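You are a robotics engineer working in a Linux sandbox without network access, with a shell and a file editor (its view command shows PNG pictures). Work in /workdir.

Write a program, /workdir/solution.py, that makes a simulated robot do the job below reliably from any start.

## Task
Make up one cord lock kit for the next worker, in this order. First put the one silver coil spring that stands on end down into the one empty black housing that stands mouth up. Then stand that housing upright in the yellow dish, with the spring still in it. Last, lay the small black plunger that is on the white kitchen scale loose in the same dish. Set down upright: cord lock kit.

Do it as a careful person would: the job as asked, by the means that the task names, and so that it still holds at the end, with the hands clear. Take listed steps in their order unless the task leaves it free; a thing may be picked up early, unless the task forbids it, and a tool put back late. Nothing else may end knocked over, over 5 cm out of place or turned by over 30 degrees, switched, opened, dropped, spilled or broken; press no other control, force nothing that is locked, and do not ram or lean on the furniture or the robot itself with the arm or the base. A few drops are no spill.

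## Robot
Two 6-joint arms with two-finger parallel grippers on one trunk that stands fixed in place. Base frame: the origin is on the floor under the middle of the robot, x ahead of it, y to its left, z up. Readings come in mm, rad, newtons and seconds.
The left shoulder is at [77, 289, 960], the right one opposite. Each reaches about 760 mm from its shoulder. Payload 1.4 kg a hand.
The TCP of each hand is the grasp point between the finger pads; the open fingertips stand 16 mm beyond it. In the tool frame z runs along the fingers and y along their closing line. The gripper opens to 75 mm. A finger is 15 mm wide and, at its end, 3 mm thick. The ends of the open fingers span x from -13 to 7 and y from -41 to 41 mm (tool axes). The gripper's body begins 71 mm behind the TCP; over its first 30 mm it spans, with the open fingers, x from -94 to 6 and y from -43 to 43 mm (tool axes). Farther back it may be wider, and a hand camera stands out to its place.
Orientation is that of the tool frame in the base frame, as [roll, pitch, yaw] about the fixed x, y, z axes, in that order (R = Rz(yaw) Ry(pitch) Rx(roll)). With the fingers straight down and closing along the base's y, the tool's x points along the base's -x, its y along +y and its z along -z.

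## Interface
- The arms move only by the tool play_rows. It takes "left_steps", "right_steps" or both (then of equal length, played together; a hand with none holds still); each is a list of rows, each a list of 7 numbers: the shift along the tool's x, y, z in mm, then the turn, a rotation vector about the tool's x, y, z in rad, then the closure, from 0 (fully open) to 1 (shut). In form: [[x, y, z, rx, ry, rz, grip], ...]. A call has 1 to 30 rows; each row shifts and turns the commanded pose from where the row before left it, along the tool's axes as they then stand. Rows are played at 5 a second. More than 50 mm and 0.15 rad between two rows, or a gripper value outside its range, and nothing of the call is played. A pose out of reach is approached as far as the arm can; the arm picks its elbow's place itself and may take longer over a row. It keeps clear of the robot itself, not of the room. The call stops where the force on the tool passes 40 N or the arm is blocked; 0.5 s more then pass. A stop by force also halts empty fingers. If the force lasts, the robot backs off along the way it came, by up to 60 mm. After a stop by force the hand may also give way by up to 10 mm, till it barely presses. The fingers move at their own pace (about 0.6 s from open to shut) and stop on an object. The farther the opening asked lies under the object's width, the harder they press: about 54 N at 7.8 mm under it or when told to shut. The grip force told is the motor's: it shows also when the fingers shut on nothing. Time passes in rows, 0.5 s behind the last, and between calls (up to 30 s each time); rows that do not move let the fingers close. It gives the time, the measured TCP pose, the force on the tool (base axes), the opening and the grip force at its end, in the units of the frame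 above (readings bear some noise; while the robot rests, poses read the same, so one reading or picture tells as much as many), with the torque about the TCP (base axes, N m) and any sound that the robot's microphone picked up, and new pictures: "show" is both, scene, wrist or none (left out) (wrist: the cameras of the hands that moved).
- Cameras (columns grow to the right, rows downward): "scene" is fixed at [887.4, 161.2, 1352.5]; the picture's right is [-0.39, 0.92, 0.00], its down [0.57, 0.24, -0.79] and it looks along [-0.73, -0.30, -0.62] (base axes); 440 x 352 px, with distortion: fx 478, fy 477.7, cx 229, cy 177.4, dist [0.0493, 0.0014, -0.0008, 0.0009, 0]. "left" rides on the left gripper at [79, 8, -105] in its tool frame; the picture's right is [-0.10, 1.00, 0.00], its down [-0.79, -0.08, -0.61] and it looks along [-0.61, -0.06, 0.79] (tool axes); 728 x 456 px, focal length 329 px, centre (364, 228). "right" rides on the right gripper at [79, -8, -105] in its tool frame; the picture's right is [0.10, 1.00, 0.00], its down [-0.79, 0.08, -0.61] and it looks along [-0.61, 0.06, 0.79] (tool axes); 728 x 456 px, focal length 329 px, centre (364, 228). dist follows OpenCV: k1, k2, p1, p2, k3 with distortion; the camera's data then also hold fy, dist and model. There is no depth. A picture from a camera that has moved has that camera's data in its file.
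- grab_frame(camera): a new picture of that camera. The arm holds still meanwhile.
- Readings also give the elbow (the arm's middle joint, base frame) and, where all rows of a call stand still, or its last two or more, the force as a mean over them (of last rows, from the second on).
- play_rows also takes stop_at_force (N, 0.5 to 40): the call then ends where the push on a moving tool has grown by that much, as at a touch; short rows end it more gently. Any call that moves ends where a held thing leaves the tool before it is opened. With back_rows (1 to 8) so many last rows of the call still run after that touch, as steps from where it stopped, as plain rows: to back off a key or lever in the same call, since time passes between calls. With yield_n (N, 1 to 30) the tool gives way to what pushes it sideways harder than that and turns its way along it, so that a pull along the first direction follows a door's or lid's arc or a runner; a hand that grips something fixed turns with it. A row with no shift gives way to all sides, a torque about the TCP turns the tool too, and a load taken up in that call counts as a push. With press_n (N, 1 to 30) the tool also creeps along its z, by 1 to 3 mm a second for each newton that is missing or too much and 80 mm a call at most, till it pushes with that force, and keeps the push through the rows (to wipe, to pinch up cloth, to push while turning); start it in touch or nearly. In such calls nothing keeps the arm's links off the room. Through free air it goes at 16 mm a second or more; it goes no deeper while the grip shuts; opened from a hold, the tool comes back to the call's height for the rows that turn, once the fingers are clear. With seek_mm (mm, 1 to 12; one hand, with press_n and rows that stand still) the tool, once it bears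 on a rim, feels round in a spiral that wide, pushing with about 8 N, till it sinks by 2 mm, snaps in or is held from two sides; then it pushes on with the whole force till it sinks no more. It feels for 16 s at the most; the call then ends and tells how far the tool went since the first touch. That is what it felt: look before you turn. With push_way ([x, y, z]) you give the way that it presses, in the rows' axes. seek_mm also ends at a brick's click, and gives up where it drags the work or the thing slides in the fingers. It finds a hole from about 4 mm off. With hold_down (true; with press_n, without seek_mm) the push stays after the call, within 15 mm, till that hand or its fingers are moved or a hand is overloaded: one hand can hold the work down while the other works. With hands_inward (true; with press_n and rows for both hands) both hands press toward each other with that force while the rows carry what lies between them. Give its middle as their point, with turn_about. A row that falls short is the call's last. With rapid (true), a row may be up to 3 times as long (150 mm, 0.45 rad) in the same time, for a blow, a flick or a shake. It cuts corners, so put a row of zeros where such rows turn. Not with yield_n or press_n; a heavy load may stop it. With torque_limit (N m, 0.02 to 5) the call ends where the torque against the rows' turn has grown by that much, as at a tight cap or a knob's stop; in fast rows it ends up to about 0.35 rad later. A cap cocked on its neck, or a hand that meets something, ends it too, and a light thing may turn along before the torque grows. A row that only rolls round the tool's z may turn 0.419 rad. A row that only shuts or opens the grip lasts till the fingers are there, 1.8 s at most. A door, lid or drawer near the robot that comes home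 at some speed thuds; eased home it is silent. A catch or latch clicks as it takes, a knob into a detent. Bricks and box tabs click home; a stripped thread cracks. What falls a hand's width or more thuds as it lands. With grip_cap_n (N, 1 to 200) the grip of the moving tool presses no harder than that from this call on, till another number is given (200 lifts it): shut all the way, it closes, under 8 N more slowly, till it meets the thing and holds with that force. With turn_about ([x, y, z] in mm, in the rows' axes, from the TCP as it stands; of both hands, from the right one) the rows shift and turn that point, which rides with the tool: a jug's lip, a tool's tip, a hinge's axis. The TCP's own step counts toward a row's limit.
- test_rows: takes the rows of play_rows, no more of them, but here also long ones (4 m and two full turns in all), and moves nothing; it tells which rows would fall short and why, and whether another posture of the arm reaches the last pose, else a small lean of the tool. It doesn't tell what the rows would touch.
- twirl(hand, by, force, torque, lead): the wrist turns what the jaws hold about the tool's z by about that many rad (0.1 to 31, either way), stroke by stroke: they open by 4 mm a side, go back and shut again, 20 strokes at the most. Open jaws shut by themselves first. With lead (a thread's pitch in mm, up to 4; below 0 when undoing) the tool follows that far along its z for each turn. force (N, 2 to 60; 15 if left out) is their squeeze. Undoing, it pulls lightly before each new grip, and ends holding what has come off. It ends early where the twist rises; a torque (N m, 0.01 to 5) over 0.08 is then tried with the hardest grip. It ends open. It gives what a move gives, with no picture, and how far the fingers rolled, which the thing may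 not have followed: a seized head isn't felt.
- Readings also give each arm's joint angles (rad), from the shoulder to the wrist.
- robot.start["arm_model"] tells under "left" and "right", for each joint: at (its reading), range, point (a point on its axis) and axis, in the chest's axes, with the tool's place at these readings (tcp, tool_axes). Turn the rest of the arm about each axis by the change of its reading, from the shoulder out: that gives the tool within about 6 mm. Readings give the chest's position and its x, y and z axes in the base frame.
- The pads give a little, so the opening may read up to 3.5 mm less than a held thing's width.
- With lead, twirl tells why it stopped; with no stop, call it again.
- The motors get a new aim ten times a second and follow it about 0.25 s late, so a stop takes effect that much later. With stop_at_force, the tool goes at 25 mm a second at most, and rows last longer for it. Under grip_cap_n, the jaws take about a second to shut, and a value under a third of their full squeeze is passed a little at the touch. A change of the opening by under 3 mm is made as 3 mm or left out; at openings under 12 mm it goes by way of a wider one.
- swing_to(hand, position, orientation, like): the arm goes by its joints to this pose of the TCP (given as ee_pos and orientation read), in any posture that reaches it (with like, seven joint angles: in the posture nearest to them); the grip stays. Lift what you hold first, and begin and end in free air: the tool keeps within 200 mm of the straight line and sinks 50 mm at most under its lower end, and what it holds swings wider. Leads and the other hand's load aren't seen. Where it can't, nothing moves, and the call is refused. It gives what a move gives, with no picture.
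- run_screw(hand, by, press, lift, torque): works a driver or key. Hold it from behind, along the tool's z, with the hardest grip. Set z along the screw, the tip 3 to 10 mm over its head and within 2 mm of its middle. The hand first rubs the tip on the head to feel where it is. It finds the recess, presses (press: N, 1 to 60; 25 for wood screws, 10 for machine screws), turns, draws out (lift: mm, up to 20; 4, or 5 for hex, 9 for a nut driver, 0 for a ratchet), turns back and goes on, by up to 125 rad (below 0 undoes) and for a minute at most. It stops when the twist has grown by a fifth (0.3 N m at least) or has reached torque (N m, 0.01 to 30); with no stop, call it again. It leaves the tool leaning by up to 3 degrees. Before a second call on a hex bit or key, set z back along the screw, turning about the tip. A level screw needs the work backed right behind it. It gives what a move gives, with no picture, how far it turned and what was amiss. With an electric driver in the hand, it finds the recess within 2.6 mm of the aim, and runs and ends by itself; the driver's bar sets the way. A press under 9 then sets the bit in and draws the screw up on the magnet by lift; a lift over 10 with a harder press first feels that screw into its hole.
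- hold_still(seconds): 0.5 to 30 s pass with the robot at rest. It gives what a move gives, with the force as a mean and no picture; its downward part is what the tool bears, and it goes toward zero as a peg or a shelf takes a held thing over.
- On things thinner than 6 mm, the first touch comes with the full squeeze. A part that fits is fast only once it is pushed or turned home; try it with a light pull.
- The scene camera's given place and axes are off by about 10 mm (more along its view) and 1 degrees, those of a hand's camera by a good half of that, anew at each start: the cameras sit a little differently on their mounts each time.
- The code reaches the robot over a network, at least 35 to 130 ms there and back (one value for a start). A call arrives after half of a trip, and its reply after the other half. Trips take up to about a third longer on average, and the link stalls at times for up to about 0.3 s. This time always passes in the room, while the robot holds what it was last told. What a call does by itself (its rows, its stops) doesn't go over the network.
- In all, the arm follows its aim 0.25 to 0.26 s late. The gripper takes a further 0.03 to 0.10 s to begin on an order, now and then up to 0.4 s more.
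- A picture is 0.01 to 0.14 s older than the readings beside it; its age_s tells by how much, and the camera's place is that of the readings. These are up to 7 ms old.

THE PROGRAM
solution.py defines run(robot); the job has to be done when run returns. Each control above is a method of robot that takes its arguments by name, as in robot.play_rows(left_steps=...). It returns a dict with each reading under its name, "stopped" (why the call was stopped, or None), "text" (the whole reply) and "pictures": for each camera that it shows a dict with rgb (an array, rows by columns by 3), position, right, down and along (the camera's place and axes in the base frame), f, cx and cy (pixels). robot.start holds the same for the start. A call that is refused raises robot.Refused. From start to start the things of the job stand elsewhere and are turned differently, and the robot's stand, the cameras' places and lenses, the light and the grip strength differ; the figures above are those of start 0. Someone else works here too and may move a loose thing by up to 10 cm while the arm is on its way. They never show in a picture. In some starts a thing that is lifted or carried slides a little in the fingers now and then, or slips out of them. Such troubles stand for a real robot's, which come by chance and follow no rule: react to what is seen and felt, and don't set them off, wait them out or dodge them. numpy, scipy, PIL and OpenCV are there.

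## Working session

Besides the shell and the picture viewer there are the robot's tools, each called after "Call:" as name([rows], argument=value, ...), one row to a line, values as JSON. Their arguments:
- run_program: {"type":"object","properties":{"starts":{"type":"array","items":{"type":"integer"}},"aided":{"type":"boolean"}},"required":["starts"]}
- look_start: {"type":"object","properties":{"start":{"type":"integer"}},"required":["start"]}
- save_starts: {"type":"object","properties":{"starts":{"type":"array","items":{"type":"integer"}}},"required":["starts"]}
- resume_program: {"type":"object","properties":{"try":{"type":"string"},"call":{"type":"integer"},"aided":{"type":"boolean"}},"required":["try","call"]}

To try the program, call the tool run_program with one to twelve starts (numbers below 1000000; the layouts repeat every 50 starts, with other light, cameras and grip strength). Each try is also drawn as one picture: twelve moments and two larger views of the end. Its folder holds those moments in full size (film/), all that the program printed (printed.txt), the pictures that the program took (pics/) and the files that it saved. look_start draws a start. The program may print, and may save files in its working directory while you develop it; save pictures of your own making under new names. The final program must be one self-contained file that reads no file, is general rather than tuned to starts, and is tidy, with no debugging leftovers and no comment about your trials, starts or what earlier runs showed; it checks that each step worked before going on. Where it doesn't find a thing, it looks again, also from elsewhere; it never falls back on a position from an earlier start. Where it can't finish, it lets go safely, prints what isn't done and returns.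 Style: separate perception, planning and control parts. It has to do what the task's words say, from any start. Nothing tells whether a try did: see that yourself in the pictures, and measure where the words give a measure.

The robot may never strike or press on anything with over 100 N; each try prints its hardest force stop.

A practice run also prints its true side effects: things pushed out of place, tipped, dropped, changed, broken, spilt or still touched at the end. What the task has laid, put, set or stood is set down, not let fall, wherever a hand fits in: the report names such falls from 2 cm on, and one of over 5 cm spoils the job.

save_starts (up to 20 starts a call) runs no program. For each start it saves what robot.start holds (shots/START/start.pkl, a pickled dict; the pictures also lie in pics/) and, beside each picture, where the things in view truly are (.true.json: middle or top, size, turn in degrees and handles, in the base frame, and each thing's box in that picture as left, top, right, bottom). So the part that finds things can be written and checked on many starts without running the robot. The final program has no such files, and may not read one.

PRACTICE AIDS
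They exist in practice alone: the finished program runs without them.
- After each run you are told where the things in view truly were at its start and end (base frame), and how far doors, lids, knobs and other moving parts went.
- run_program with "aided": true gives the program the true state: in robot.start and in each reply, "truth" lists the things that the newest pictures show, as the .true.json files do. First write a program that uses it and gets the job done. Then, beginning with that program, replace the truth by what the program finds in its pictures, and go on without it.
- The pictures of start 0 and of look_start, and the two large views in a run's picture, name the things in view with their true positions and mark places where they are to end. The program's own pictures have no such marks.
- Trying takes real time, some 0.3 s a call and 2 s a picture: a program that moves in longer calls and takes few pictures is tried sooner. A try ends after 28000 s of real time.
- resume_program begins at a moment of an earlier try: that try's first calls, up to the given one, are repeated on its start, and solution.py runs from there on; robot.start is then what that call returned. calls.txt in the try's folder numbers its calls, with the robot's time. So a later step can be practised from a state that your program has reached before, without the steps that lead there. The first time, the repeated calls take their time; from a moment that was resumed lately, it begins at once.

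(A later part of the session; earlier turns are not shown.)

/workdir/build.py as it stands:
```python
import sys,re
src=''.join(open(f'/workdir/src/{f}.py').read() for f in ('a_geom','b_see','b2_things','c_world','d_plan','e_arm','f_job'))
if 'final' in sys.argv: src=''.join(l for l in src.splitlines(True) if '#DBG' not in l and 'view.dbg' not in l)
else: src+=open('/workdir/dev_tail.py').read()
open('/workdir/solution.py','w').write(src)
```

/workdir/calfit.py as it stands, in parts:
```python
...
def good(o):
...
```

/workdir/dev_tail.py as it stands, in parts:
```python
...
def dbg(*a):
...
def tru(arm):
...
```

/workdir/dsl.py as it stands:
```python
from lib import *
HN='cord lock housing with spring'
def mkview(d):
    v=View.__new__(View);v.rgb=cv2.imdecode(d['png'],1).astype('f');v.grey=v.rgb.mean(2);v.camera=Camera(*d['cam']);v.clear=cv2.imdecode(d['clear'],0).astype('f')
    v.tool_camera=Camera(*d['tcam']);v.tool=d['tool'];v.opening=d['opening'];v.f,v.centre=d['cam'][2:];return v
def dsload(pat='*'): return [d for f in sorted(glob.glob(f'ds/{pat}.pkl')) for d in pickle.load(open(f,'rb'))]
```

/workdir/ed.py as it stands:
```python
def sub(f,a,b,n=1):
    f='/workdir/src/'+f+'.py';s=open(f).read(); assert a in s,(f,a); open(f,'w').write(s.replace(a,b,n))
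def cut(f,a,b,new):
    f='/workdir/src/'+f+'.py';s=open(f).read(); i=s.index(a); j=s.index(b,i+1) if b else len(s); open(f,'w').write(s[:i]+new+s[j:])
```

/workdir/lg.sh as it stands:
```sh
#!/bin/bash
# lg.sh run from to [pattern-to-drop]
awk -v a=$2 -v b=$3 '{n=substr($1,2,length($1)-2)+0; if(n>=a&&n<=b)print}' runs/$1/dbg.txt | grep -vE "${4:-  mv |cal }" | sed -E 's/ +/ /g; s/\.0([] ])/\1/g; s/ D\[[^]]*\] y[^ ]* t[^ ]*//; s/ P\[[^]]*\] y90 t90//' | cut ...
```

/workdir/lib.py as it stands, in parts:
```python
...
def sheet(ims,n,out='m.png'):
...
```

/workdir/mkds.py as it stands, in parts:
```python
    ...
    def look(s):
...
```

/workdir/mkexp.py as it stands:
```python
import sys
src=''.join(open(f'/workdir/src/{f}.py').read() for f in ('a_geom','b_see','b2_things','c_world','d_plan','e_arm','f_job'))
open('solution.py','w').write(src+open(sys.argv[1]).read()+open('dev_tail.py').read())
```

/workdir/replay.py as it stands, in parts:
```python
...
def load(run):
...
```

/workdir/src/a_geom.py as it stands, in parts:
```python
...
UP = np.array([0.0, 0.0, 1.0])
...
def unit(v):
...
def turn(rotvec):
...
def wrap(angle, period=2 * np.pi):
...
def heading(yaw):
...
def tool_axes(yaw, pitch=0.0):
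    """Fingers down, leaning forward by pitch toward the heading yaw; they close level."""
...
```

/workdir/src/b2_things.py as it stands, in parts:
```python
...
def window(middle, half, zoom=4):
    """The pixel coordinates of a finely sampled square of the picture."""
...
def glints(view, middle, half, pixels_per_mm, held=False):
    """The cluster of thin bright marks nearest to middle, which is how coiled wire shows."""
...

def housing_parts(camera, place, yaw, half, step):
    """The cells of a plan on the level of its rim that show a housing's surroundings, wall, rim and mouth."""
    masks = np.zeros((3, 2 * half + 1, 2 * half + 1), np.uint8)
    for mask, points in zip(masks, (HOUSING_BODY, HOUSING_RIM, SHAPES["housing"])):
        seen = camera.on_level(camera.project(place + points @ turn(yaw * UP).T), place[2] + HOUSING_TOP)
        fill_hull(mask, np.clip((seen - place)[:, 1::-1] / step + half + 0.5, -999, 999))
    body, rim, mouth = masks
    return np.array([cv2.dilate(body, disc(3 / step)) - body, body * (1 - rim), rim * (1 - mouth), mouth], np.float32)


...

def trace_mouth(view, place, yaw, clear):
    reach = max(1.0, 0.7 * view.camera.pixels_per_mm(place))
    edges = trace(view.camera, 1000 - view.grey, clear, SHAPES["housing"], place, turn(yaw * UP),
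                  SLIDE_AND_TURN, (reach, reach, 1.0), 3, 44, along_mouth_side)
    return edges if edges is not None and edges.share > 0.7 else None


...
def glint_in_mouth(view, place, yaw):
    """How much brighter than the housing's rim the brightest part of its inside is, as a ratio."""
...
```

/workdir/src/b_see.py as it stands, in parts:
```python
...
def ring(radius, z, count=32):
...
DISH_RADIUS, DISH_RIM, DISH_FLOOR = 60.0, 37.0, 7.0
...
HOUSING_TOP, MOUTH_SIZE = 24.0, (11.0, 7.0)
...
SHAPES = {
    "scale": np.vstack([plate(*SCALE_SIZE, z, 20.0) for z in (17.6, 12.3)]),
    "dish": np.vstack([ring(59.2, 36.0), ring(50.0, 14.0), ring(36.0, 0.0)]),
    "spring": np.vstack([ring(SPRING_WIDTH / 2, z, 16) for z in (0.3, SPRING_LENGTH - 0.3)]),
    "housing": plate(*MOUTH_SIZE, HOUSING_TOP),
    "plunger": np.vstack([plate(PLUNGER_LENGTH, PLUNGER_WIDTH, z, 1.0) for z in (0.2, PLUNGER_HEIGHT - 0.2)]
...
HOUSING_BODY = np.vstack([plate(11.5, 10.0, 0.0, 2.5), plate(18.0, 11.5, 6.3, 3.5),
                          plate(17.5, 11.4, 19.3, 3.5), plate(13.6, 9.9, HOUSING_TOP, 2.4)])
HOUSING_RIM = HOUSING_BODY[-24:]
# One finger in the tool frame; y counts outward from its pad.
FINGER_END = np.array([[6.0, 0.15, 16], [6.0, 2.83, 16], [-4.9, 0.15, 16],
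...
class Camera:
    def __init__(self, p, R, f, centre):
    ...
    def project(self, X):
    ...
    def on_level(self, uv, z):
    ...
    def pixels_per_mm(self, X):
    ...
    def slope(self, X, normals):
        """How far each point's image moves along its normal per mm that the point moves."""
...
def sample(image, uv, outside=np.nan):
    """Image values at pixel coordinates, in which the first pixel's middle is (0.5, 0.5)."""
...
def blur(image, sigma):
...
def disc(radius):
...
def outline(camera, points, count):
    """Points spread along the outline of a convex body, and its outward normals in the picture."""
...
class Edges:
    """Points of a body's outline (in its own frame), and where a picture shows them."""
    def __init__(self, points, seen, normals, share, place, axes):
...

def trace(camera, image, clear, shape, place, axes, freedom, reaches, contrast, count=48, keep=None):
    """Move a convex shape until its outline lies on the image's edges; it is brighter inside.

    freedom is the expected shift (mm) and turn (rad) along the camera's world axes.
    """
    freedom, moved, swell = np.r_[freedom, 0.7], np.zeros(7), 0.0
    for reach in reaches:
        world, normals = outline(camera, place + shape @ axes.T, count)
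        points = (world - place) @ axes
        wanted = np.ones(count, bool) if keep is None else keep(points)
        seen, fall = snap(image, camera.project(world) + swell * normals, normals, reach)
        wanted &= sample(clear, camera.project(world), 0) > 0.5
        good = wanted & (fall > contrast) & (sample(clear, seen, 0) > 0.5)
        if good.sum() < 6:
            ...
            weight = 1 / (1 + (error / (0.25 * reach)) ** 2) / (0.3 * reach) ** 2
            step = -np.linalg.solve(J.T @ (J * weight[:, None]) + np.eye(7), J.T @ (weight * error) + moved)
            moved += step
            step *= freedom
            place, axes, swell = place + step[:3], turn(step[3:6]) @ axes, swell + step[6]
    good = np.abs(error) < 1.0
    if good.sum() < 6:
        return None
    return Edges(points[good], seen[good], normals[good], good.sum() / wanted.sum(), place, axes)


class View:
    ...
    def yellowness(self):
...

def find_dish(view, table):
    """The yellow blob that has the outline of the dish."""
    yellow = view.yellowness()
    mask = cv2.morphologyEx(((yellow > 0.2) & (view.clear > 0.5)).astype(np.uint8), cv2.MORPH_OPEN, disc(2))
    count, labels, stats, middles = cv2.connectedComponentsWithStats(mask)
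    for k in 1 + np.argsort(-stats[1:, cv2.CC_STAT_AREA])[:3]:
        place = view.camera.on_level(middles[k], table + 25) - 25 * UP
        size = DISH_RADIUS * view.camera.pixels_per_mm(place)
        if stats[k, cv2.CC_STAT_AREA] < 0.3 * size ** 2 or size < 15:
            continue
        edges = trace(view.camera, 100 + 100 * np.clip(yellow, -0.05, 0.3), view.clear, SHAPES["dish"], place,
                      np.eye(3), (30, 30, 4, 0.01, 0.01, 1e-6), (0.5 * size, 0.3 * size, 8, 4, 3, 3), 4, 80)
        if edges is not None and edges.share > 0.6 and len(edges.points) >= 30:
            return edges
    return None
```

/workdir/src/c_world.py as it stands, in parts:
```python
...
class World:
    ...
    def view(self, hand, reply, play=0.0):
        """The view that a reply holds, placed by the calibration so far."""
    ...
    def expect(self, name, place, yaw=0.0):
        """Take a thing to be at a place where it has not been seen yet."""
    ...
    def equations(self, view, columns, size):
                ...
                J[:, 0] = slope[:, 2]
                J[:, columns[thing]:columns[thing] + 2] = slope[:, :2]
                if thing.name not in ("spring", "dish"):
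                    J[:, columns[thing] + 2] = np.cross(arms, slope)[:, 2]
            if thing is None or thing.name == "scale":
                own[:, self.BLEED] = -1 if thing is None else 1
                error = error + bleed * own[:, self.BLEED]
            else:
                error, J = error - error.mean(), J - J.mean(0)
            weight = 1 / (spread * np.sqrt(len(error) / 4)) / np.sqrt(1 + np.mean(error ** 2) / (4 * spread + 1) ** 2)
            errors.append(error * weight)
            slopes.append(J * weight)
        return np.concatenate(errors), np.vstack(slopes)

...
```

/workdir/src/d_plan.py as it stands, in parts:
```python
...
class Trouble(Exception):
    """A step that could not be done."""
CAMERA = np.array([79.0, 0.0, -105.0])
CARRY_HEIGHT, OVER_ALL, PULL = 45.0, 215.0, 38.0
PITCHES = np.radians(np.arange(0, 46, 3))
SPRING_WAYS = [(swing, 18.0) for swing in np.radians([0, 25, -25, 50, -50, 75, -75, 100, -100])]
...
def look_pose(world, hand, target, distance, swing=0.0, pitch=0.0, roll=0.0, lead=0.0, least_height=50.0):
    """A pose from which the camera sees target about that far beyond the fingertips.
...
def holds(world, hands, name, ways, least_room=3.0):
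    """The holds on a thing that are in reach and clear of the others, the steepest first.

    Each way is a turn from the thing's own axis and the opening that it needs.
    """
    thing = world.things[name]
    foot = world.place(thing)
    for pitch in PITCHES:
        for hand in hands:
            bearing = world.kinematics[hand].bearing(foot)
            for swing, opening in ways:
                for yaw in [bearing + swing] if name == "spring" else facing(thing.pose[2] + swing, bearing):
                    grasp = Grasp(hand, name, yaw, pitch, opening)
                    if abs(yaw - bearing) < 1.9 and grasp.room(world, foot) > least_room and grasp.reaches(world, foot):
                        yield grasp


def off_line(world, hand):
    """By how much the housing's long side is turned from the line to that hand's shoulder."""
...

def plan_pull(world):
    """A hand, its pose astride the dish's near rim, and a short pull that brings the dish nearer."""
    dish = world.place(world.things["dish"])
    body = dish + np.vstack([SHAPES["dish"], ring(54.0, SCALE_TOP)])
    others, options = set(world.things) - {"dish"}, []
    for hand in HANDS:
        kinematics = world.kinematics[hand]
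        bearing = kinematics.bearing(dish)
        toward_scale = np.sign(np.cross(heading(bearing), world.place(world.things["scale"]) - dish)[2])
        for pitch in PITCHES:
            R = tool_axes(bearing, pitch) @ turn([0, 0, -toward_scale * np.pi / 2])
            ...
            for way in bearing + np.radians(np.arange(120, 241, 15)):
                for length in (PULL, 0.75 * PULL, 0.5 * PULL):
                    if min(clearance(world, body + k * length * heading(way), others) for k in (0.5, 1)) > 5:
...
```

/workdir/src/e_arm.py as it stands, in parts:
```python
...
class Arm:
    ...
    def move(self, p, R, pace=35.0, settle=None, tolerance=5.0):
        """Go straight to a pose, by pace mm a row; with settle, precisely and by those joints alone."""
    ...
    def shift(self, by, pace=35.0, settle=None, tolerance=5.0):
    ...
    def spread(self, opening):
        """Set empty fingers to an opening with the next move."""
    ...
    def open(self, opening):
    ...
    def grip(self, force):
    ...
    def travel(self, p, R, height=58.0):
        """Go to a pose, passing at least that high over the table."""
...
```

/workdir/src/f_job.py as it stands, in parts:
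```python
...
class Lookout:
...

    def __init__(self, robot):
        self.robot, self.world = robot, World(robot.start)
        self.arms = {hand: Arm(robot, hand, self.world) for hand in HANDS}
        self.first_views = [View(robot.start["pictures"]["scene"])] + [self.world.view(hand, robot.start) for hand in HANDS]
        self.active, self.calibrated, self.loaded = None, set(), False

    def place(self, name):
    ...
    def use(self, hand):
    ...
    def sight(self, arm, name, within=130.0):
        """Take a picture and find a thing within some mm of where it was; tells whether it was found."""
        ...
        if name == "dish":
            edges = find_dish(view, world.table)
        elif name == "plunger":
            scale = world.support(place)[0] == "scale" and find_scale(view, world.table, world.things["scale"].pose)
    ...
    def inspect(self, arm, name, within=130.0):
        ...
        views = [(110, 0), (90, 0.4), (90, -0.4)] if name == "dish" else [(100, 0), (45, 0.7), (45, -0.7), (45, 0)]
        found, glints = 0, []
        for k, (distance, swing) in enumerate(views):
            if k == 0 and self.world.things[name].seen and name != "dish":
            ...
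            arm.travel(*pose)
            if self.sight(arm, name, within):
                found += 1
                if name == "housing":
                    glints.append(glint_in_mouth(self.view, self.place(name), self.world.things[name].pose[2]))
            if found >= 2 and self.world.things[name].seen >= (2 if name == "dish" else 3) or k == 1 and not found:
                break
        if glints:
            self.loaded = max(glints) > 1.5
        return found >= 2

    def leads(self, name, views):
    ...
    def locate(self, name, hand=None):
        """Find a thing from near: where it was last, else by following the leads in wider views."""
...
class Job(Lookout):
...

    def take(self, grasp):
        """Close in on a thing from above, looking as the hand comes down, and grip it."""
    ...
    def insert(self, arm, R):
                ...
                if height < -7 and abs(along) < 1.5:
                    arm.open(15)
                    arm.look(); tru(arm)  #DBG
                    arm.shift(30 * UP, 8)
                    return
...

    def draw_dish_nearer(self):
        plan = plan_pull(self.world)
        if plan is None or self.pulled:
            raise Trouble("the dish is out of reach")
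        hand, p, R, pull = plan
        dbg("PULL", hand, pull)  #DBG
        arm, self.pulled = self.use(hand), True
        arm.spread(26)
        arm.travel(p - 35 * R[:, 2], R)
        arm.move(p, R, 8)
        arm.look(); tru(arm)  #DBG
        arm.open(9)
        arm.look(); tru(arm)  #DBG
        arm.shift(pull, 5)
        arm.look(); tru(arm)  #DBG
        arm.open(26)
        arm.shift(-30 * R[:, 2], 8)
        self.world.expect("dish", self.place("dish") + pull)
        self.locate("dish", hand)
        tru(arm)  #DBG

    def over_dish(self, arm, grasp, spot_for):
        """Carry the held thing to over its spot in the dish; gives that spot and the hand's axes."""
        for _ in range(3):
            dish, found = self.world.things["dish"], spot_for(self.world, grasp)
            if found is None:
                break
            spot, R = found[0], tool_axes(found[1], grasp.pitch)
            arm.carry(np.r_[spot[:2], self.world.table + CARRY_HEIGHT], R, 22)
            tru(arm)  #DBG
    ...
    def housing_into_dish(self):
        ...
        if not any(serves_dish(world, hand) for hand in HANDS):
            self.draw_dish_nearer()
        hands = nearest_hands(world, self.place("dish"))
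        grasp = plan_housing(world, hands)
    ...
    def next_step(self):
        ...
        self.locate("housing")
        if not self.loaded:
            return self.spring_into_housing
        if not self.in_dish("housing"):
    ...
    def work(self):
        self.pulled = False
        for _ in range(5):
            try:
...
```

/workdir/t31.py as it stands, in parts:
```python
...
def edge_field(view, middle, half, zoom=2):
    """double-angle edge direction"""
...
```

View /workdir/m.png

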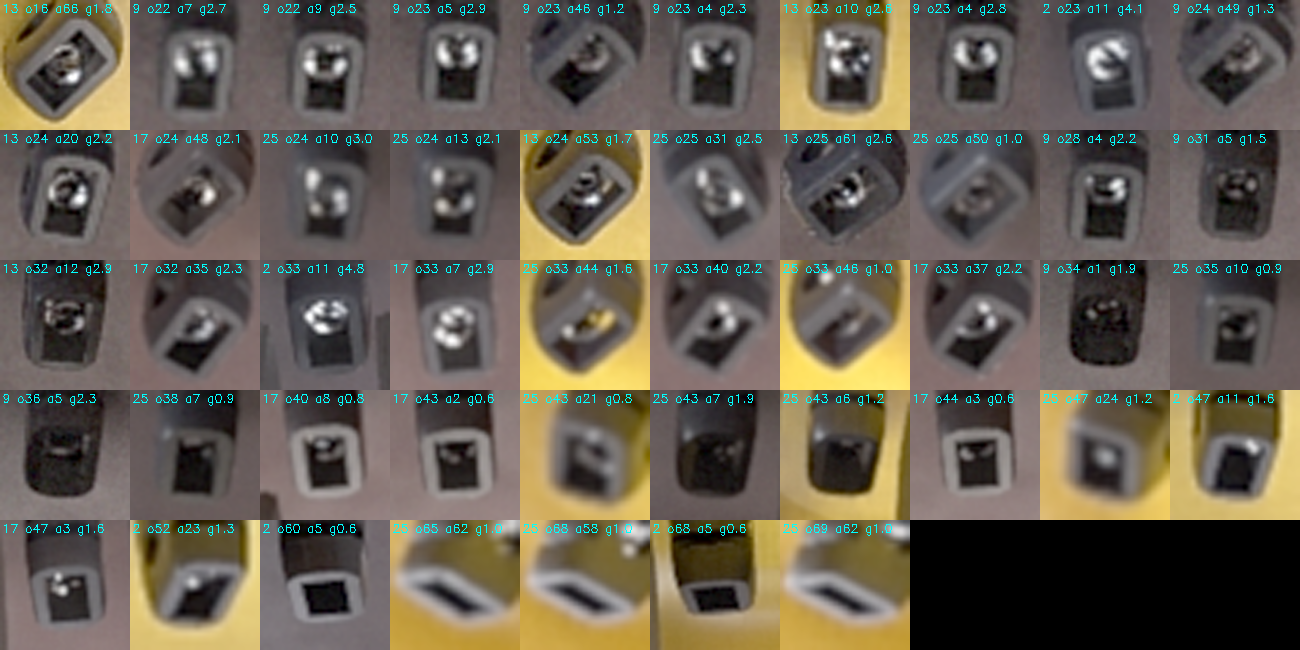

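```bash
cd /workdir && for r in 9 17; do awk '/PULL/{f=1} f' runs/015_start$r/dbg.txt | head -22 | sed -E 's/ +/ /g; s/\.0([] ])/\1/g; s/ [SHP]\[[^]]*\] y[^ ]* t[^ ]*//g' | cut -c1-150; echo; done; cat runs/015_start17/printed.txt | tail -20 | cut -c1-300
```

```text
[100] PULL right [-35.4 -13.7 0]
[101] mv r 13 False lag [ 2.9 14.3 7.9 -5.9 3.8 -8.3] miss [ 0.7 -0 3.3]
[102] mv r 5 False lag [ 0.1 20.3 -17 6.4 5.8 -8.2] miss [-0.3 -1.5 3.3]
[103] truth D[725 -35 757] y9 tNone
[105] truth D[729 -34 757] y9 tNone
[106] mv r 8 False lag [ 2.8 -2.7 -19.8 20.3 0.1 4.7] miss [-0.9 -1.1 0.9]
[107] truth D[697 -50 757] y8 tNone
[109] mv r 4 False lag [ 3 -6.3 -15.7 9.7 1.6 7] miss [-0.2 0.4 -0.7]
[110] mv r 15 False lag [ -2.8 -11.5 -23.6 14.3 -7.1 8.7] miss [-1 -0.6 -3]
[111] see dish [ 0.2 -5.2 4.8] 0 0
[112] mv r 2 False lag [ -3.4 20.7 -8 9.1 -11.5 -5.6] miss [ 0.7 -0.9 2.4]
[113] see dish [-5.3 -2.8 3.5] 0 0
[113] truth D[697 -50 757] y8 tNone
[113] TURN right [0 0]
[114] mv r 6 False lag [ 0.8 16.5 -9.6 8.4 4.5 -0.1] miss [-2.9 1.1 -0.5]
[115] mv r 1 False lag [-3.1 12.9 -6.1 -3.1 5.1 -6] miss [ 1.1 0.1 -0.9]
[116] see housing [-0.2 0.2 0] 27 1.06 glint 2.20
[118] mv r 5 True lag [-0.2 5 -9.1 7.7 -1.3 -0] miss [ 0.4 -0.1 1]
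[119] see housing [0.8 1 0] 27 0.67 glint 1.55
[120] mv r 4 True lag [ 0.4 -1.7 -2.8 2.5 1.5 1.2] miss [-0.1 0.1 -0.5]
[121] see housing [0 0.2 0] 20 0.35 glint 0.78
[122] mv r 3 True lag [ 0.2 -1.9 -4.8 3.7 -0 1.4] miss [-0.5 -0.1 -0.9]

[126] PULL left [-35.9 12.3 0]
[127] mv l 16 False lag [ 3.2 21 -23.1 14.4 2.8 5.9] miss [-2.2 0.4 -3.6]
[128] mv l 5 False lag [ 2.7 18.8 -5.4 9 5.4 4.6] miss [2.1 0.8 4.8]
[129] truth D[721 65 763] y96 tNone
[131] truth D[720 66 757] y96 tNone
[132] mv l 8 False lag [ -4.7 -11.8 15.1 -9.3 -4.6 -8.9] miss [1.6 0.2 1.8]
[133] truth D[729 64 757] y96 tNone
[135] mv l 4 False lag [ -3 -16.2 6.9 4.5 -1.2 -2.5] miss [-1.7 -0.1 -4.4]
[136] mv l 15 False lag [ 1.9 -8.5 -16.7 8 3.9 -8.9] miss [-1.2 -0.5 -1.1]
[137] see dish [ 29.6 -13.7 7.8] 0 0
[138] mv l 4 False lag [ 2.2 -5.1 52.2 -8.3 3 5.4] miss [ 6.8 -0.3 8.8]
[139] see dish NOT FOUND 0
[140] mv l 6 False lag [-1.3 3 5.4 19.9 -2.8 -1.9] miss [5.3 0.9 0.4]
[141] see dish [-14.2 9.2 2] 0 0
[141] truth D[729 64 757] y96 tNone
[141] TURN left [ 9 -79.6]
[142] mv l 11 False lag [ 2.8 19.7 -16.3 8.3 -6.4 3.7] miss [-0.7 0.2 1.2]
[143] mv l 1 False lag [ 3.9 12.6 -12.6 4.1 -1.4 3.9] miss [-4.3 -0.2 -8.3]
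[144] see housing [ 5.5 -0.4 0] 34 1.52 glint 0.58
[145] mv l 3 True lag [ 0.9 -0.5 -15.3 8.8 0.9 -0.4] miss [-2.7 0.3 -4.3]
[146] see housing [ 1 1.5 -0] 33 1.61 glint 0.55
[147] mv l 3 True lag [-0.2 -0.4 2.6 1 -0.5 -2.4] miss [ 2 -0.1 2.8]

177 the dish is out of reach
186 the dish is out of reach
197 the dish is out of reach
Not done
```

```bash
cd /workdir && rm -f m.png; python vw.py runs/015_start9 103 105 107 w=110 k=2 y=215 n=3; mv m.png m1.png; python vw.py runs/015_start17 129 131 133 w=110 k=2 y=215 n=3; python -c "
import cv2,numpy as np
cv2.imwrite('m.png',np.vstack([cv2.imread('m1.png'),cv2.imread('m.png')]))"; ./lg.sh 015_start17 95 126 | head -20;  ./lg.sh 015_start9 122 150 | tail -12
```

```text
[122] see dish [-30.7 5 12.9] 0 0
[124] see dish [-21.6 8.1 7.4] 0 0
[126] see dish [-10.7 6.2 6.7] 0 0
[126] PULL left [-35.9 12.3 0]
[129] set [0.4 0.7 1.2]
[130] truth S[ 455 -109 761] y-104 t0 H[ 456 -109 762] y-155 t0
[132] truth S[ 455 -109 761] y-104 t0 H[ 456 -109 762] y-155 t0
[136] see housing [ 0.5 -1 0] 26 0.77 glint 2.55
[138] see housing [-1.2 1.5 0] 26 0.81 glint 2.03
[140] see housing [ 1.2 -1.2 0] 26 0.85 glint 3.12
[142] see housing [-1 1.5 0] 27 0.92 glint 2.35
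[144] see housing [0.2 0.2 0] 23 0.83 glint 1.79
[146] see dish [-4.7 -3.2 4.6] 0 0
[148] see dish [-4.2 -2.4 4.2] 0 0
[148] TROUBLE the dish is out of reach
[149] truth S[ 455 -109 761] y-104 t0 H[ 456 -109 762] y-155 t0
```

View /workdir/m.png

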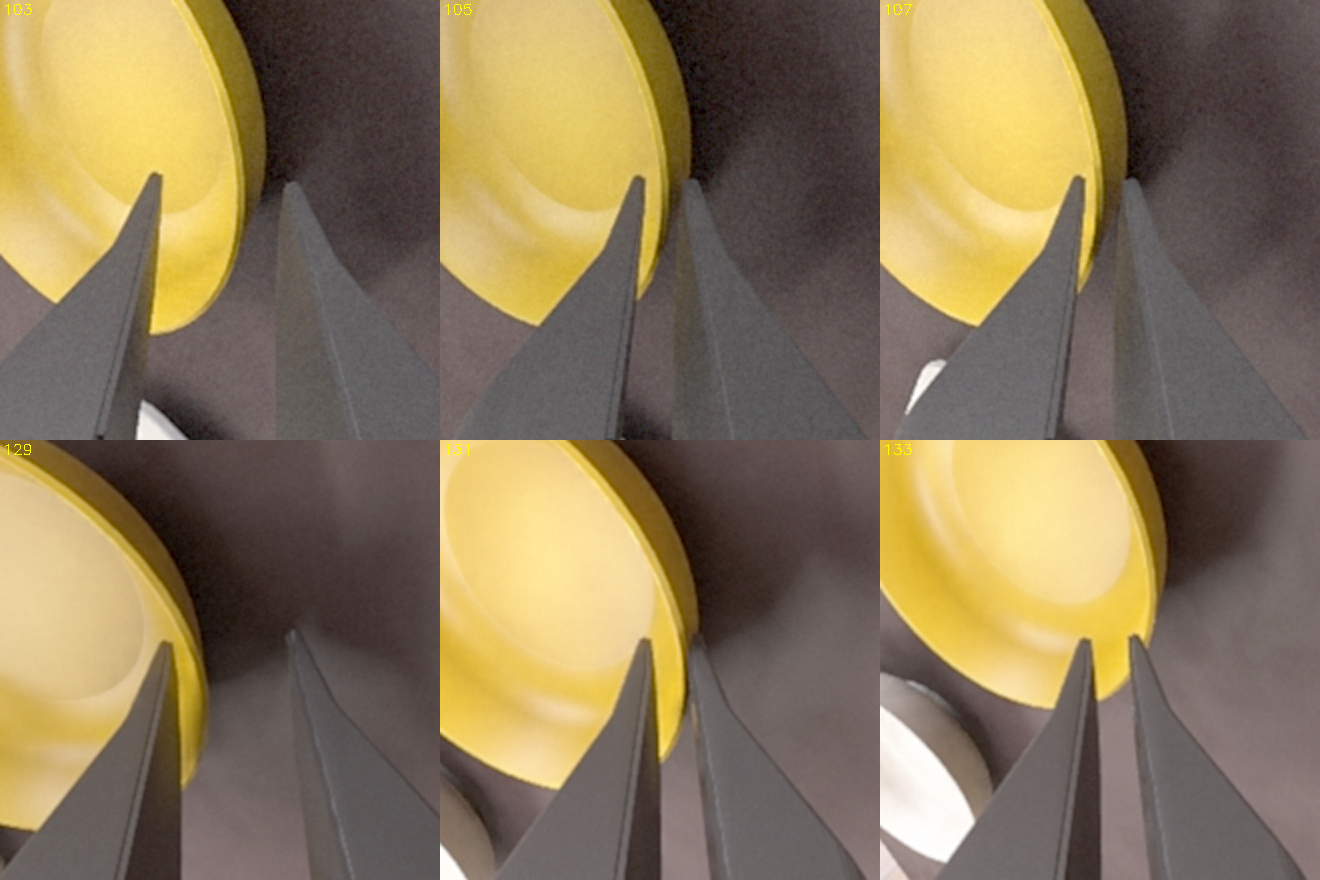

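```bash
cd /workdir && cat > t35.py <<'E'
from dsl import *
ims=[]
for run,calls in(('015_start17',(122,124,126,129)),('015_start9',(98,100,111,113)),('015_start11',(28,30,49,55))):
    for d in dsload(run):
        if d['call'] in calls:
            v=mkview(d);e=find_dish(v,d['table'])
            im=v.rgb[...,::-1].astype(np.uint8).copy()
            if e is not None:
                for p in v.camera.project(e.place+ring(59.2,36,60)@e.axes.T): cv2.circle(im,tuple(p.astype(int)),1,(255,0,0),-1)
                for p in e.seen: cv2.circle(im,tuple(p.astype(int)),1,(0,0,255),-1)
                c=v.camera.project(e.place+30*UP).astype(int)
                print(run,d['call'],e.place-[0,0,d['table']],np.round(e.share,2),d['truth']['yellow dish']['top'],'cam',v.camera.p, d['table'])
            else: c=(364,228)
            im=cv2.copyMakeBorder(im,300,300,300,300,0)[c[1]+300-120:c[1]+300+120,c[0]+300-170:c[0]+300+170]
            ims.append(im)
sheet(ims,4)
E
rm -f m.png; python t35.py
```

```text
015_start17 122 [708.61  73.91   7.33] 0.96 [727.0, 67.0, 757.0] cam [484.3  170.22 946.29] 748.4089280671842
015_start17 124 [703.81  76.67   1.63] 0.99 [727.0, 67.0, 757.0] cam [473.29 114.62 936.28] 748.4089280671842
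015_start17 126 [702.74  78.47   2.38] 0.95 [727.0, 67.0, 757.0] cam [499.16 214.59 935.08] 748.4089280671842
015_start9 98 [729.88 -42.8    4.5 ] 0.92 [725.0, -35.0, 757.0] cam [ 500.2  -147.9   937.45] 747.3824220403203
015_start9 100 [730.71 -43.69   4.69] 0.94 [725.0, -35.0, 757.0] cam [ 518.82 -199.33  927.87] 747.3824220403203
015_start9 111 [700.88 -58.73   4.57] 0.96 [697.0, -50.0, 757.0] cam [ 469.77 -162.15  976.61] 747.3824220403203
015_start9 113 [701.66 -59.47   3.67] 0.92 [697.0, -50.0, 757.0] cam [ 501.93 -205.58  949.74] 747.3824220403203
015_start11 28 [593.33  29.65   5.21] 0.92 [607.0, 25.0, 757.0] cam [439.98 137.94 989.67] 751.787370791564
015_start11 30 [593.16  28.19   4.62] 0.91 [607.0, 25.0, 757.0] cam [433.37  87.88 976.71] 751.787370791564
015_start11 49 [595.25  27.46   1.47] 0.77 [607.0, 25.0, 757.0] cam [484.33  77.36 871.79] 751.787370791564
```

View /workdir/m.png

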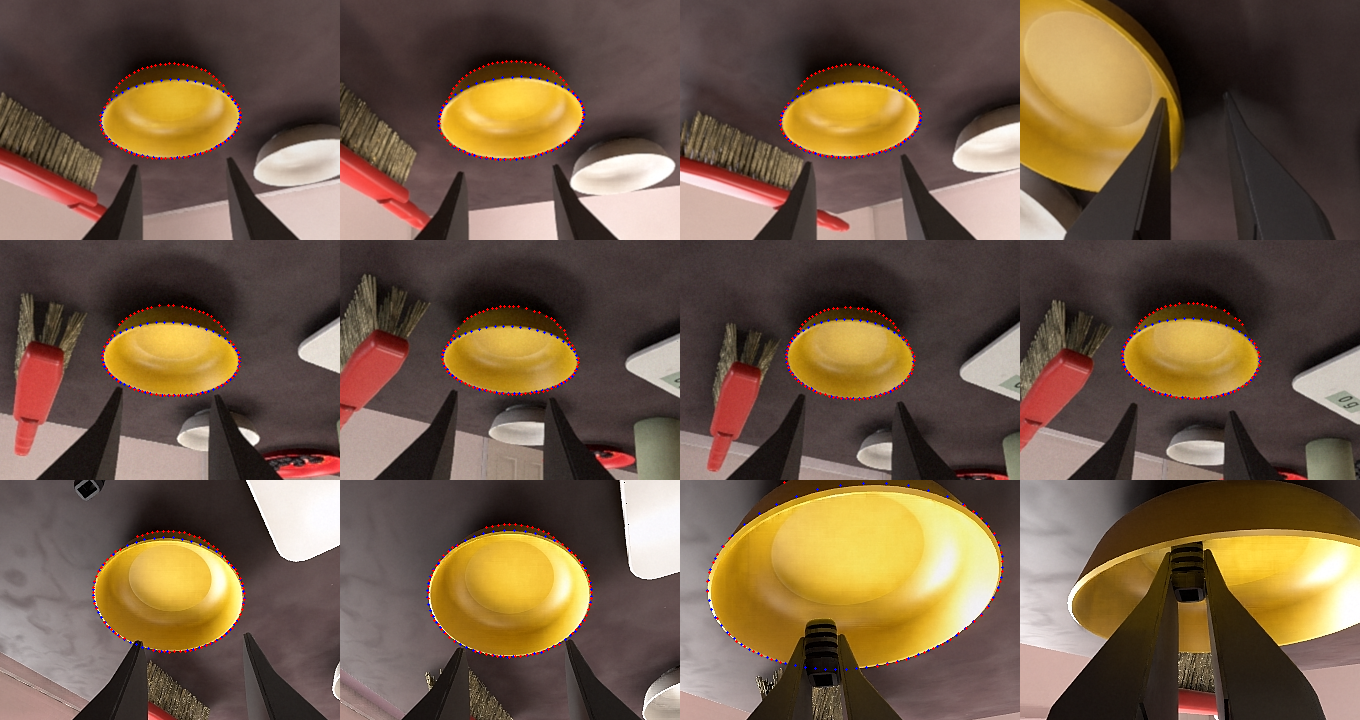

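```bash
cd /workdir && cat > t36.py <<'E'
from dsl import *
R=[]
for d in dsload():
    t=d['truth'].get('yellow dish')
    if not t or d['call']<20: continue
    v=mkview(d);e=find_dish(v,d['table'])
    if e is None or e.share<.75 or len(e.points)<55: continue
    X=e.points@e.axes.T;pl=np.r_[e.place[:2],d['table']]
    top=e.points[:,2]>30
    for _ in range(4):
        er=((v.camera.project(pl+X)-e.seen)*e.normals).sum(1);J=np.c_[v.camera.slope(pl+X,e.normals)[:,:2],top,~top]
        s=np.linalg.lstsq(J,-er,rcond=None)[0];pl=pl+[s[0],s[1],0]
    w=unit(v.camera.p-pl-36*UP)
    R.append((int(d['run'][9:]),v.camera.pixels_per_mm(pl+36*UP),s[2],s[3],np.degrees(np.arccos(w[2])),e.place[2]-d['table'],(~top).sum(),np.std(er+J@s)))
R=np.array(R)
for s in np.unique(R[:,0]):
    r=R[R[:,0]==s];print(int(s),len(r),' | '.join('%.1f: %.1f %.1f o%d z%.0f'%tuple(x[1:6]) for x in r[np.argsort(r[:,1])][np.linspace(0,len(r)-1,5).astype(int)]),'%.2f'%r[:,7].mean())
E
python t36.py
```

```text
0 1 1.5: 2.4 1.9 o43 z5 | 1.5: 2.4 1.9 o43 z5 | 1.5: 2.4 1.9 o43 z5 | 1.5: 2.4 1.9 o43 z5 | 1.5: 2.4 1.9 o43 z5 0.38
2 24 0.7: 0.2 0.7 o55 z1 | 1.0: 2.2 1.4 o47 z7 | 1.2: 1.9 1.4 o63 z5 | 1.3: 2.1 1.7 o49 z4 | 2.1: 1.7 1.7 o59 z1 0.33
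9 17 1.0: 1.8 1.4 o53 z5 | 1.1: 2.0 1.1 o61 z5 | 1.1: 1.6 1.2 o56 z4 | 1.1: 1.6 1.3 o56 z4 | 2.0: 1.1 1.6 o55 z0 0.34
11 31 0.7: 1.0 0.6 o56 z3 | 1.1: 2.2 1.6 o51 z6 | 1.4: 0.2 0.3 o59 z1 | 1.6: 2.4 2.1 o46 z4 | 2.3: 2.2 1.7 o55 z1 0.37
13 18 1.4: 1.5 1.7 o56 z3 | 1.6: 1.9 0.0 o26 z4 | 1.9: 1.7 0.0 o25 z3 | 2.0: 2.1 0.0 o22 z3 | 2.5: 1.1 0.0 o43 z1 0.29
15 1 1.1: 1.8 0.6 o58 z6 | 1.1: 1.8 0.6 o58 z6 | 1.1: 1.8 0.6 o58 z6 | 1.1: 1.8 0.6 o58 z6 | 1.1: 1.8 0.6 o58 z6 0.45
16 4 1.1: 0.9 1.4 o56 z3 | 1.1: 0.9 1.4 o56 z3 | 1.2: 1.2 1.3 o61 z3 | 1.2: 1.0 1.3 o61 z2 | 1.2: -0.1 0.6 o65 z-2 0.40
17 15 1.0: 1.5 0.6 o54 z5 | 1.1: 3.6 2.1 o57 z9 | 1.1: 0.8 0.2 o58 z2 | 1.2: -1.5 -1.4 o56 z-3 | 2.1: -1.9 -1.5 o53 z-3 0.41
25 18 0.8: 1.7 1.1 o49 z7 | 1.2: 3.0 1.9 o47 z7 | 1.4: 2.7 2.0 o44 z7 | 1.7: 2.1 0.0 o35 z4 | 2.0: 1.7 0.0 o38 z2 0.36
```

```bash
cd /workdir && python - <<'E'
from ed import *
sub('b_see','''HOUSING_RIM = HOUSING_BODY[-24:]\n''','')
sub('b_see','''count=48, keep=None):
    """Move a convex shape until its outline lies on the image's edges; it is brighter inside.

    freedom is the expected shift (mm) and turn (rad) along the camera's world axes.
    """
    freedom, moved, swell = np.r_[freedom, 0.7], np.zeros(7), 0.0''','''count=48, keep=None, halo=0.0):
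    """Move a convex shape until its outline lies on the image's edges; it is brighter inside.

    freedom is the expected shift (mm) and turn (rad); halo is how many pixels the shape spreads in the image.
    """
    freedom, moved, swell = np.r_[freedom, 0.7], np.zeros(7), halo''')
sub('b_see','return Edges(points[good], seen[good], normals[good], good.sum()','return Edges(points[good], (seen - halo * normals)[good], normals[good], good.sum()')
cut('b_see','def find_dish',None,'''def find_dish(view, table, guess=None):
    """The outline of the dish: near a guessed place, or else round one of the yellow blobs."""
    yellow, places = view.yellowness(), [] if guess is None else [guess]
    mask = cv2.morphologyEx(((yellow > 0.2) & (view.clear > 0.5)).astype(np.uint8), cv2.MORPH_OPEN, disc(2))
    _, _, stats, middles = cv2.connectedComponentsWithStats(mask)
    for k in 1 + np.argsort(-stats[1:, cv2.CC_STAT_AREA])[:3]:
        place = view.camera.on_level(middles[k], table + 25) - 25 * UP
        if stats[k, cv2.CC_STAT_AREA] > 0.3 * (DISH_RADIUS * view.camera.pixels_per_mm(place)) ** 2 > 60:
            places.append(place)
    for place in places:
        size = min(DISH_RADIUS * view.camera.pixels_per_mm(place), 160)
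        edges = trace(view.camera, 100 + 100 * np.clip(yellow, -0.05, 0.3), view.clear, SHAPES["dish"], place, np.eye(3),
                      (30, 30, 4, 0.01, 0.01, 1e-6), (0.5 * size, 0.3 * size, 8, 4, 3, 3), 4, 80, halo=1.8)
        if edges is not None and edges.share > 0.6 and len(edges.points) >= 24:
            return edges
    return None
''')
cut('b2_things','def housing_parts','def trace_mouth','''def edge_field(view, middle, half, zoom):
    """The direction of the colour edges in a window, as vectors of twice their angle, at most 1 long."""
    uv = window(middle, half, zoom)
    patch = np.stack([sample(channel, uv, 0) for channel in cv2.split(np.log(blur(view.rgb, 0.5) + 12))], -1)
    known = sample(cv2.erode(view.clear, disc(1)), uv, 0) > 0.5
    dx, dy = cv2.Sobel(patch, -1, 1, 0), cv2.Sobel(patch, -1, 0, 1)
    xx, yy, xy = (blur((a * b).sum(2), 0.5 * zoom) * known for a, b in ((dx, dx), (dy, dy), (dx, dy)))
    grain = np.median((xx + yy)[known]) if known.any() else 0.0
    return (np.stack([xx - yy, 2 * xy], -1) / (xx + yy + 4 * grain + 1e-6)[..., None]).astype(np.float32)


def match_housing(view, place, yaws, within, zoom=2):
    """The score, place and yaw at which the outlines of a housing and of its mouth lie best along edges."""
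    camera, top = view.camera, place + HOUSING_TOP * UP
    middle, size = camera.project((place + top) / 2), camera.pixels_per_mm(top)
    half, reach = int(20 * size) + 2, int(within * size) + 1
    field, best = edge_field(view, middle, half + reach, zoom), (0.0, place, 0.0)
    for yaw in yaws:
        score = 1.0
        for shape, count in ((HOUSING_BODY, 80), (SHAPES["housing"], 40)):
            points, normals = outline(camera, place + shape @ turn(yaw * UP).T, count)
            columns, rows = np.clip(np.round((camera.project(points) - middle + half) * zoom), 0, 2 * half * zoom - 1).T
            pattern = np.zeros((2 * half * zoom, 2 * half * zoom, 2), np.float32)
            nx, ny = normals.T
            np.add.at(pattern, (rows.astype(int), columns.astype(int)), np.c_[nx * nx - ny * ny, 2 * nx * ny] / count)
            score = score * np.sqrt(np.maximum(cv2.matchTemplate(field, pattern, cv2.TM_CCORR), 0))
        _, peak, _, at = cv2.minMaxLoc(score)
        if peak > best[0]:
            best = peak, camera.on_level(camera.project(top) + np.array(at) / zoom - reach, top[2]) - HOUSING_TOP * UP, yaw
    return best


def find_housing(view, place):
    """The edge of the mouth of a housing that stands near a place; it is rough if the spring glints in it."""
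    score, place, yaw = match_housing(view, place, np.arange(18) * np.pi / 18, 14)
    if score > 0.25:
        score, place, yaw = match_housing(view, place, yaw + np.radians(np.arange(-8, 9, 2)), 2, 3)
    view.dbg = score
    if score < 0.48:
        return None
    edges = trace_mouth(view, place, yaw, view.clear) if glint_in_mouth(view, place, yaw) < 1.2 else None
    if edges is None:
        axes = turn(yaw * UP)
        points, normals = outline(view.camera, place + SHAPES["housing"] @ axes.T, 24)
        edges = Edges((points - place) @ axes, view.camera.project(points), normals, 1.0, place, axes)
        edges.roughness = 3.0
    return edges


''')
sub('c_world','''            else:
                error, J = error - error.mean(), J - J.mean(0)''','''            elif thing.name != "dish":
                error, J = error - error.mean(), J - J.mean(0)''')
E
cat > t37.py <<'E'
from dsl import *
D=pickle.load(open('hv.pkl','rb'));rs=np.random.RandomState(0);R=[];t=time.time()
for d in D[int(sys.argv[1])::2]:
    v=mkview(d);p0=d['place']+np.r_[rs.uniform(-6,6,2),0]
    e=find_housing(v,p0);s=v.dbg
    obl=np.degrees(np.arccos(unit(v.camera.p-d['place']-24*UP)[2]))
    r=(s,np.nan if e is None else np.linalg.norm(e.place-d['place']),np.nan if e is None else np.degrees(wrap(e.yaw-d['yaw'],np.pi)),obl,d['loaded'],e and e.roughness or 0);R.append(r)
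    if not(r[1]<4 and abs(r[2])<7): print(d['run'][4:],d['call'],np.array(r))
R=np.array(R);print(np.percentile(R[:,0],[0,2,5,10,25,50,90]),(time.time()-t)/len(R),np.mean(R[R[:,4]==0,5]==1))
E
python t37.py 0 & python t37.py 1; wait
```

```text
start11 184 [ 0.76  5.13 -0.36 58.15  0.    1.  ]
start13 60 [ 0.47   nan   nan 33.72  1.    0.  ]
start16 41 [ 0.77  4.6   0.88 54.79  0.    1.  ]
start16 77 [ 0.76  4.53  0.93 55.09  0.    1.  ]
start17 159 [ 0.79  4.73  1.   48.95  1.    3.  ]
start25 132 [ 0.7   7.25  2.   46.08  1.    3.  ]
start9 132 [ 0.44   nan   nan 37.74  1.    0.  ]
start9 91 [ 0.47   nan   nan 32.64  1.    0.  ]
[0.44 0.51 0.57 0.61 0.68 0.74 0.84] 0.3203872155539597 0.963302752293578
start11 185 [ 0.76  5.2   0.36 58.17  0.    1.  ]
start13 97 [ 0.48   nan   nan 39.52  1.    0.  ]
start16 59 [ 0.75  4.79  0.97 55.06  0.    1.  ]
start16 95 [ 0.74  4.46  1.76 54.96  0.    1.  ]
[0.48 0.55 0.58 0.63 0.69 0.74 0.83] 0.3271447420120239 0.9454545454545454
```

```bash
cd /workdir && python - <<'E'
from ed import *
sub('b2_things','if score < 0.48:','if score < 0.42:')
sub('d_plan','CARRY_HEIGHT, OVER_ALL, PULL = 45.0, 215.0, 38.0\nPITCHES = np.radians(np.arange(0, 46, 3))','CARRY_HEIGHT, OVER_ALL, LONGEST_PULL = 45.0, 215.0, 41.0\nPITCHES = np.radians(np.arange(0, 49, 3))')
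sub('d_plan','def plan_pull(world):','def plan_pull(world, longest):')
sub('d_plan','''        for pitch in PITCHES:
            R = tool_axes(bearing, pitch) @ turn([0, 0, -toward''','''        for pitch in PITCHES[PITCHES > 0.6]:
            R = tool_axes(bearing, pitch) @ turn([0, 0, -toward''')
sub('d_plan','for length in (PULL, 0.75 * PULL, 0.5 * PULL):','for length in longest * np.array([1, 0.75, 0.5]):')
sub('f_job','edges = find_dish(view, world.table)\n','edges = find_dish(view, world.table, place)\n')
sub('f_job','self.active, self.calibrated, self.loaded = None, set(), False','self.active, self.calibrated = None, set()')
sub('f_job','''        found, glints = 0, []
''','''        found = 0
''')
sub('f_job','''            if self.sight(arm, name, within):
                found += 1
                if name == "housing":
                    glints.append(glint_in_mouth(self.view, self.place(name), self.world.things[name].pose[2]))
''','''            found += self.sight(arm, name, within)
''')
sub('f_job','''        if glints:
            self.loaded = max(glints) > 1.5
        return found >= 2
''','''        return min(found, self.world.things[name].seen) >= 2

    def spring_inside(self, arm):
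        """Look steeply into the housing along its long side, from where its cord hole doesn't glint."""
        for distance, swing in ((45, 0.0), (80, 0.3), (80, -0.3)):
            swing += off_line(self.world, arm.hand)
            pose = look_pose(self.world, arm.hand, self.place("housing") + 20 * UP, distance, swing, lead=0.3)
            if pose is None:
                continue
            arm.travel(*pose)
            if self.sight(arm, "housing"):
                place, yaw = self.place("housing"), self.world.things["housing"].pose[2]
                along = abs(unit((self.view.camera.p - place) * [1, 1, 0]) @ heading(yaw)) > 0.75
                if along and glint_in_mouth(self.view, place, yaw) > 1.45:
                    return True
        return False
''')
sub('f_job','''    def take(self, grasp):''','''    def __init__(self, robot):
        super().__init__(robot)
        self.inserted = self.loaded = False
        self.pull_left = LONGEST_PULL

    def take(self, grasp):''')
sub('f_job','''                    arm.open(15)
''','''                    arm.open(15)
                    self.inserted = True
''')
cut('f_job','    def draw_dish_nearer','    def over_dish','''    def draw_dish_nearer(self):
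        """Take the dish by its near rim and slide it a little toward the robot."""
        plan = plan_pull(self.world, self.pull_left) if self.pull_left > 8 else None
        if plan is None:
            raise Trouble("the dish is out of reach")
        hand, p, R, pull = plan
        dbg("PULL", hand, pull)  #DBG
        arm, dish = self.use(hand), self.world.things["dish"]
        rim = p - self.place("dish")
        arm.spread(32)
        arm.travel(p - 45 * R[:, 2], R)
        for back in (30, 0):
            if not self.sight(arm, "dish") or self.world.things["dish"] is not dish:
                raise Trouble("the dish is no longer where it was")
            arm.move(self.place("dish") + rim - back * R[:, 2], R, 8, arm.ALL)
        arm.look(); tru(arm)  #DBG
        arm.grip(8)
        arm.look(); tru(arm); dbg(arm.opening)  #DBG
        arm.shift(pull, 5)
        arm.look(); tru(arm)  #DBG
        arm.open(32)
        arm.shift(-30 * R[:, 2], 8)
        before = self.place("dish")
        self.world.expect("dish", before + pull)
        self.locate("dish", hand)
        self.pull_left -= np.linalg.norm(self.place("dish") - before)
        tru(arm); dbg("left", self.pull_left)  #DBG

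''')
sub('f_job','''            self.draw_dish_nearer()
        hands''','''            return self.draw_dish_nearer()
        hands''')
sub('f_job','''        if not self.loaded:
            return self.spring_into_housing''','''        if self.inserted and not self.loaded:
            self.inserted = self.loaded = self.spring_inside(self.arms[self.active])
        if not self.loaded:
            return self.spring_into_housing''')
sub('f_job','''        self.pulled = False
        for _ in range(5):''','''        for _ in range(9):''')
E
python build.py && python t9.py | tail -36 | cut -c1-150
```

```text
 0 T r p 0 by  46 S r p 0 room  19 | H r p 3 off    0 room   7   6 | P r p15 o23 off  -48 sep 34 0.3s
 1 T r p 0 by -30 S r p 0 room  64 | H r p12 off    0 room  48   5 | P r p24 o23 off  -41 sep 34 0.6s
 2 T l p 0 by -66 S l p 0 room 100 | H l p30 off    0 room  45   4 | P l p30 o23 off   10 sep 31 3.8s
 3 T r p 0 by -23 S r p 0 room  44 | H r p36 off    0 room  66   4 | P r p33 o23 off  -40 sep 26 1.9s
 4 T r p 0 by -80 S r p 0 room  52 | H l p24 off   88 room 100   4 | P l p21 o23 off   22 sep 29 1.6s
 5 T r p 3 by -83 S r p 3 room  69 | H l p24 off   87 room 100   4 | P l p21 o23 off   11 sep 30 1.7s
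 6 T r p 0 by  54 S r p 0 room  71 | H r p39 off    0 room 100   4 | P r p36 o23 off  -52 sep 29 1.6s
 7 T r p 0 by -14 S r p 0 room  47 | H l p42 off   88 room 100   3 | P l p42 o23 off   20 sep 34 4.0s
 8 T r p 0 by -46 S r p 0 room  63 | H r p36 off    0 room  97   4 | P r p36 o23 off  -41 sep 30 1.2s
 9 T r p 0 by  61 S r p 0 room  35 FAIL 0.1s
10 T r p 6 by -62 S r p 6 room  97 | H r p 6 off    0 room   8   6 | P l p21 o23 off   21 sep 36 0.9s
11 T l p15 by  59 S l p12 room 100 | H l p30 off    0 room  18   4 | P l p27 o23 off   17 sep 27 2.4s
12 T r p 0 by  70 S r p 0 room  31 | H r p12 off    0 room  46   5 | P r p 9 o23 off  -47 sep 29 4.0s
13                S r p 0 room   8 | H r p 0 off   -4 room  45   6 | P r p 0 o23 off  -51 sep 30 0.2s
14 T r p 0 by -29 S r p 0 room  78 FAIL 0.1s
15 T l p 0 by -59 S l p 0 room  32 | H l p18 off    0 room  53   5 | P r p21 o23 off   59 sep 34 0.8s
16 T r p39 by -61 S r p24 room 100 | H r p48 off    0 room  69   1 | P r p48 o23 off  -41 sep 27 3.4s
17 T r p 0 by -70 S r p 0 room   6 FAIL 0.0s
18 T r p 0 by -43 S r p 0 room  62 | H r p24 off    0 room  91   4 | P r p21 o23 off  -54 sep 30 1.6s
19 T r p 0 by  49 S r p 0 room 100 | H r p36 off    0 room  15   4 | P r p33 o23 off  -41 sep 31 1.4s
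20 T r p 0 by  55 S r p 0 room  41 | H r p27 off    0 room  70   4 | P r p27 o23 off  -49 sep 29 3.7s
21 T r p 0 by  67 S r p 0 room  29 | H r p30 off    0 room 100   4 | P r p30 o23 off  -48 sep 28 3.5s
22 T r p 0 by  58 S r p 0 room  67 | H r p39 off    0 room  95   4 | P r p39 o23 off  -37 sep 31 1.4s
23 T r p 3 by -15 S r p 3 room  70 | H l p12 off   85 room  34   5 | P l p 9 o23 off   21 sep 29 3.9s
24 T r p 0 by -33 S r p 0 room  47 | H r p30 off    0 room 100   4 | P r p30 o23 off  -49 sep 32 3.2s
25 T r p 0 by  31 S r p 0 room   6 | H r p 9 off    0 room  43   5 | P r p 6 o23 off  -51 sep 28 2.2s
26 T r p 0 by -15 S r p 0 room  56 | H r p12 off    0 room 100   5 | P r p 9 o23 off  -51 sep 30 1.7s
27 T r p 6 by -44 S r p 6 room  84 | H r p36 off    0 room  51   4 | P r p48 o23 off  -35 sep 32 1.8s
28 T l p 0 by  83 S l p 0 room  86 | H l p15 off    0 room   9   5 | P l p12 o23 off   21 sep 28 2.2s
29 T r p 0 by  84 S r p 0 room 100 | H r p30 off    0 room 100   4 | P r p27 o23 off  -49 sep 28 1.5s
30 T l p 0 by  67 S l p 0 room  72 | H l p24 off    0 room  33   4 | P l p21 o23 off   17 sep 30 1.6s
31 T r p 0 by -76 S r p 0 room  31 | H r p42 off    0 room 100   3 | P l p39 o23 off   32 sep 32 1.7s
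32 T r p 0 by -25 S r p 0 room  62 | H r p 0 off    0 room  15   6 | P r p18 o23 off  -43 sep 32 0.3s
33 T r p 0 by -32 S r p 0 room  43 | H r p 0 off    0 room  84   6 | P r p15 o23 off  -54 sep 33 0.3s
34 T r p 0 by -48 S r p 0 room  48 | H r p30 off    0 room 100   4 | P r p27 o23 off  -47 sep 31 1.2s
```

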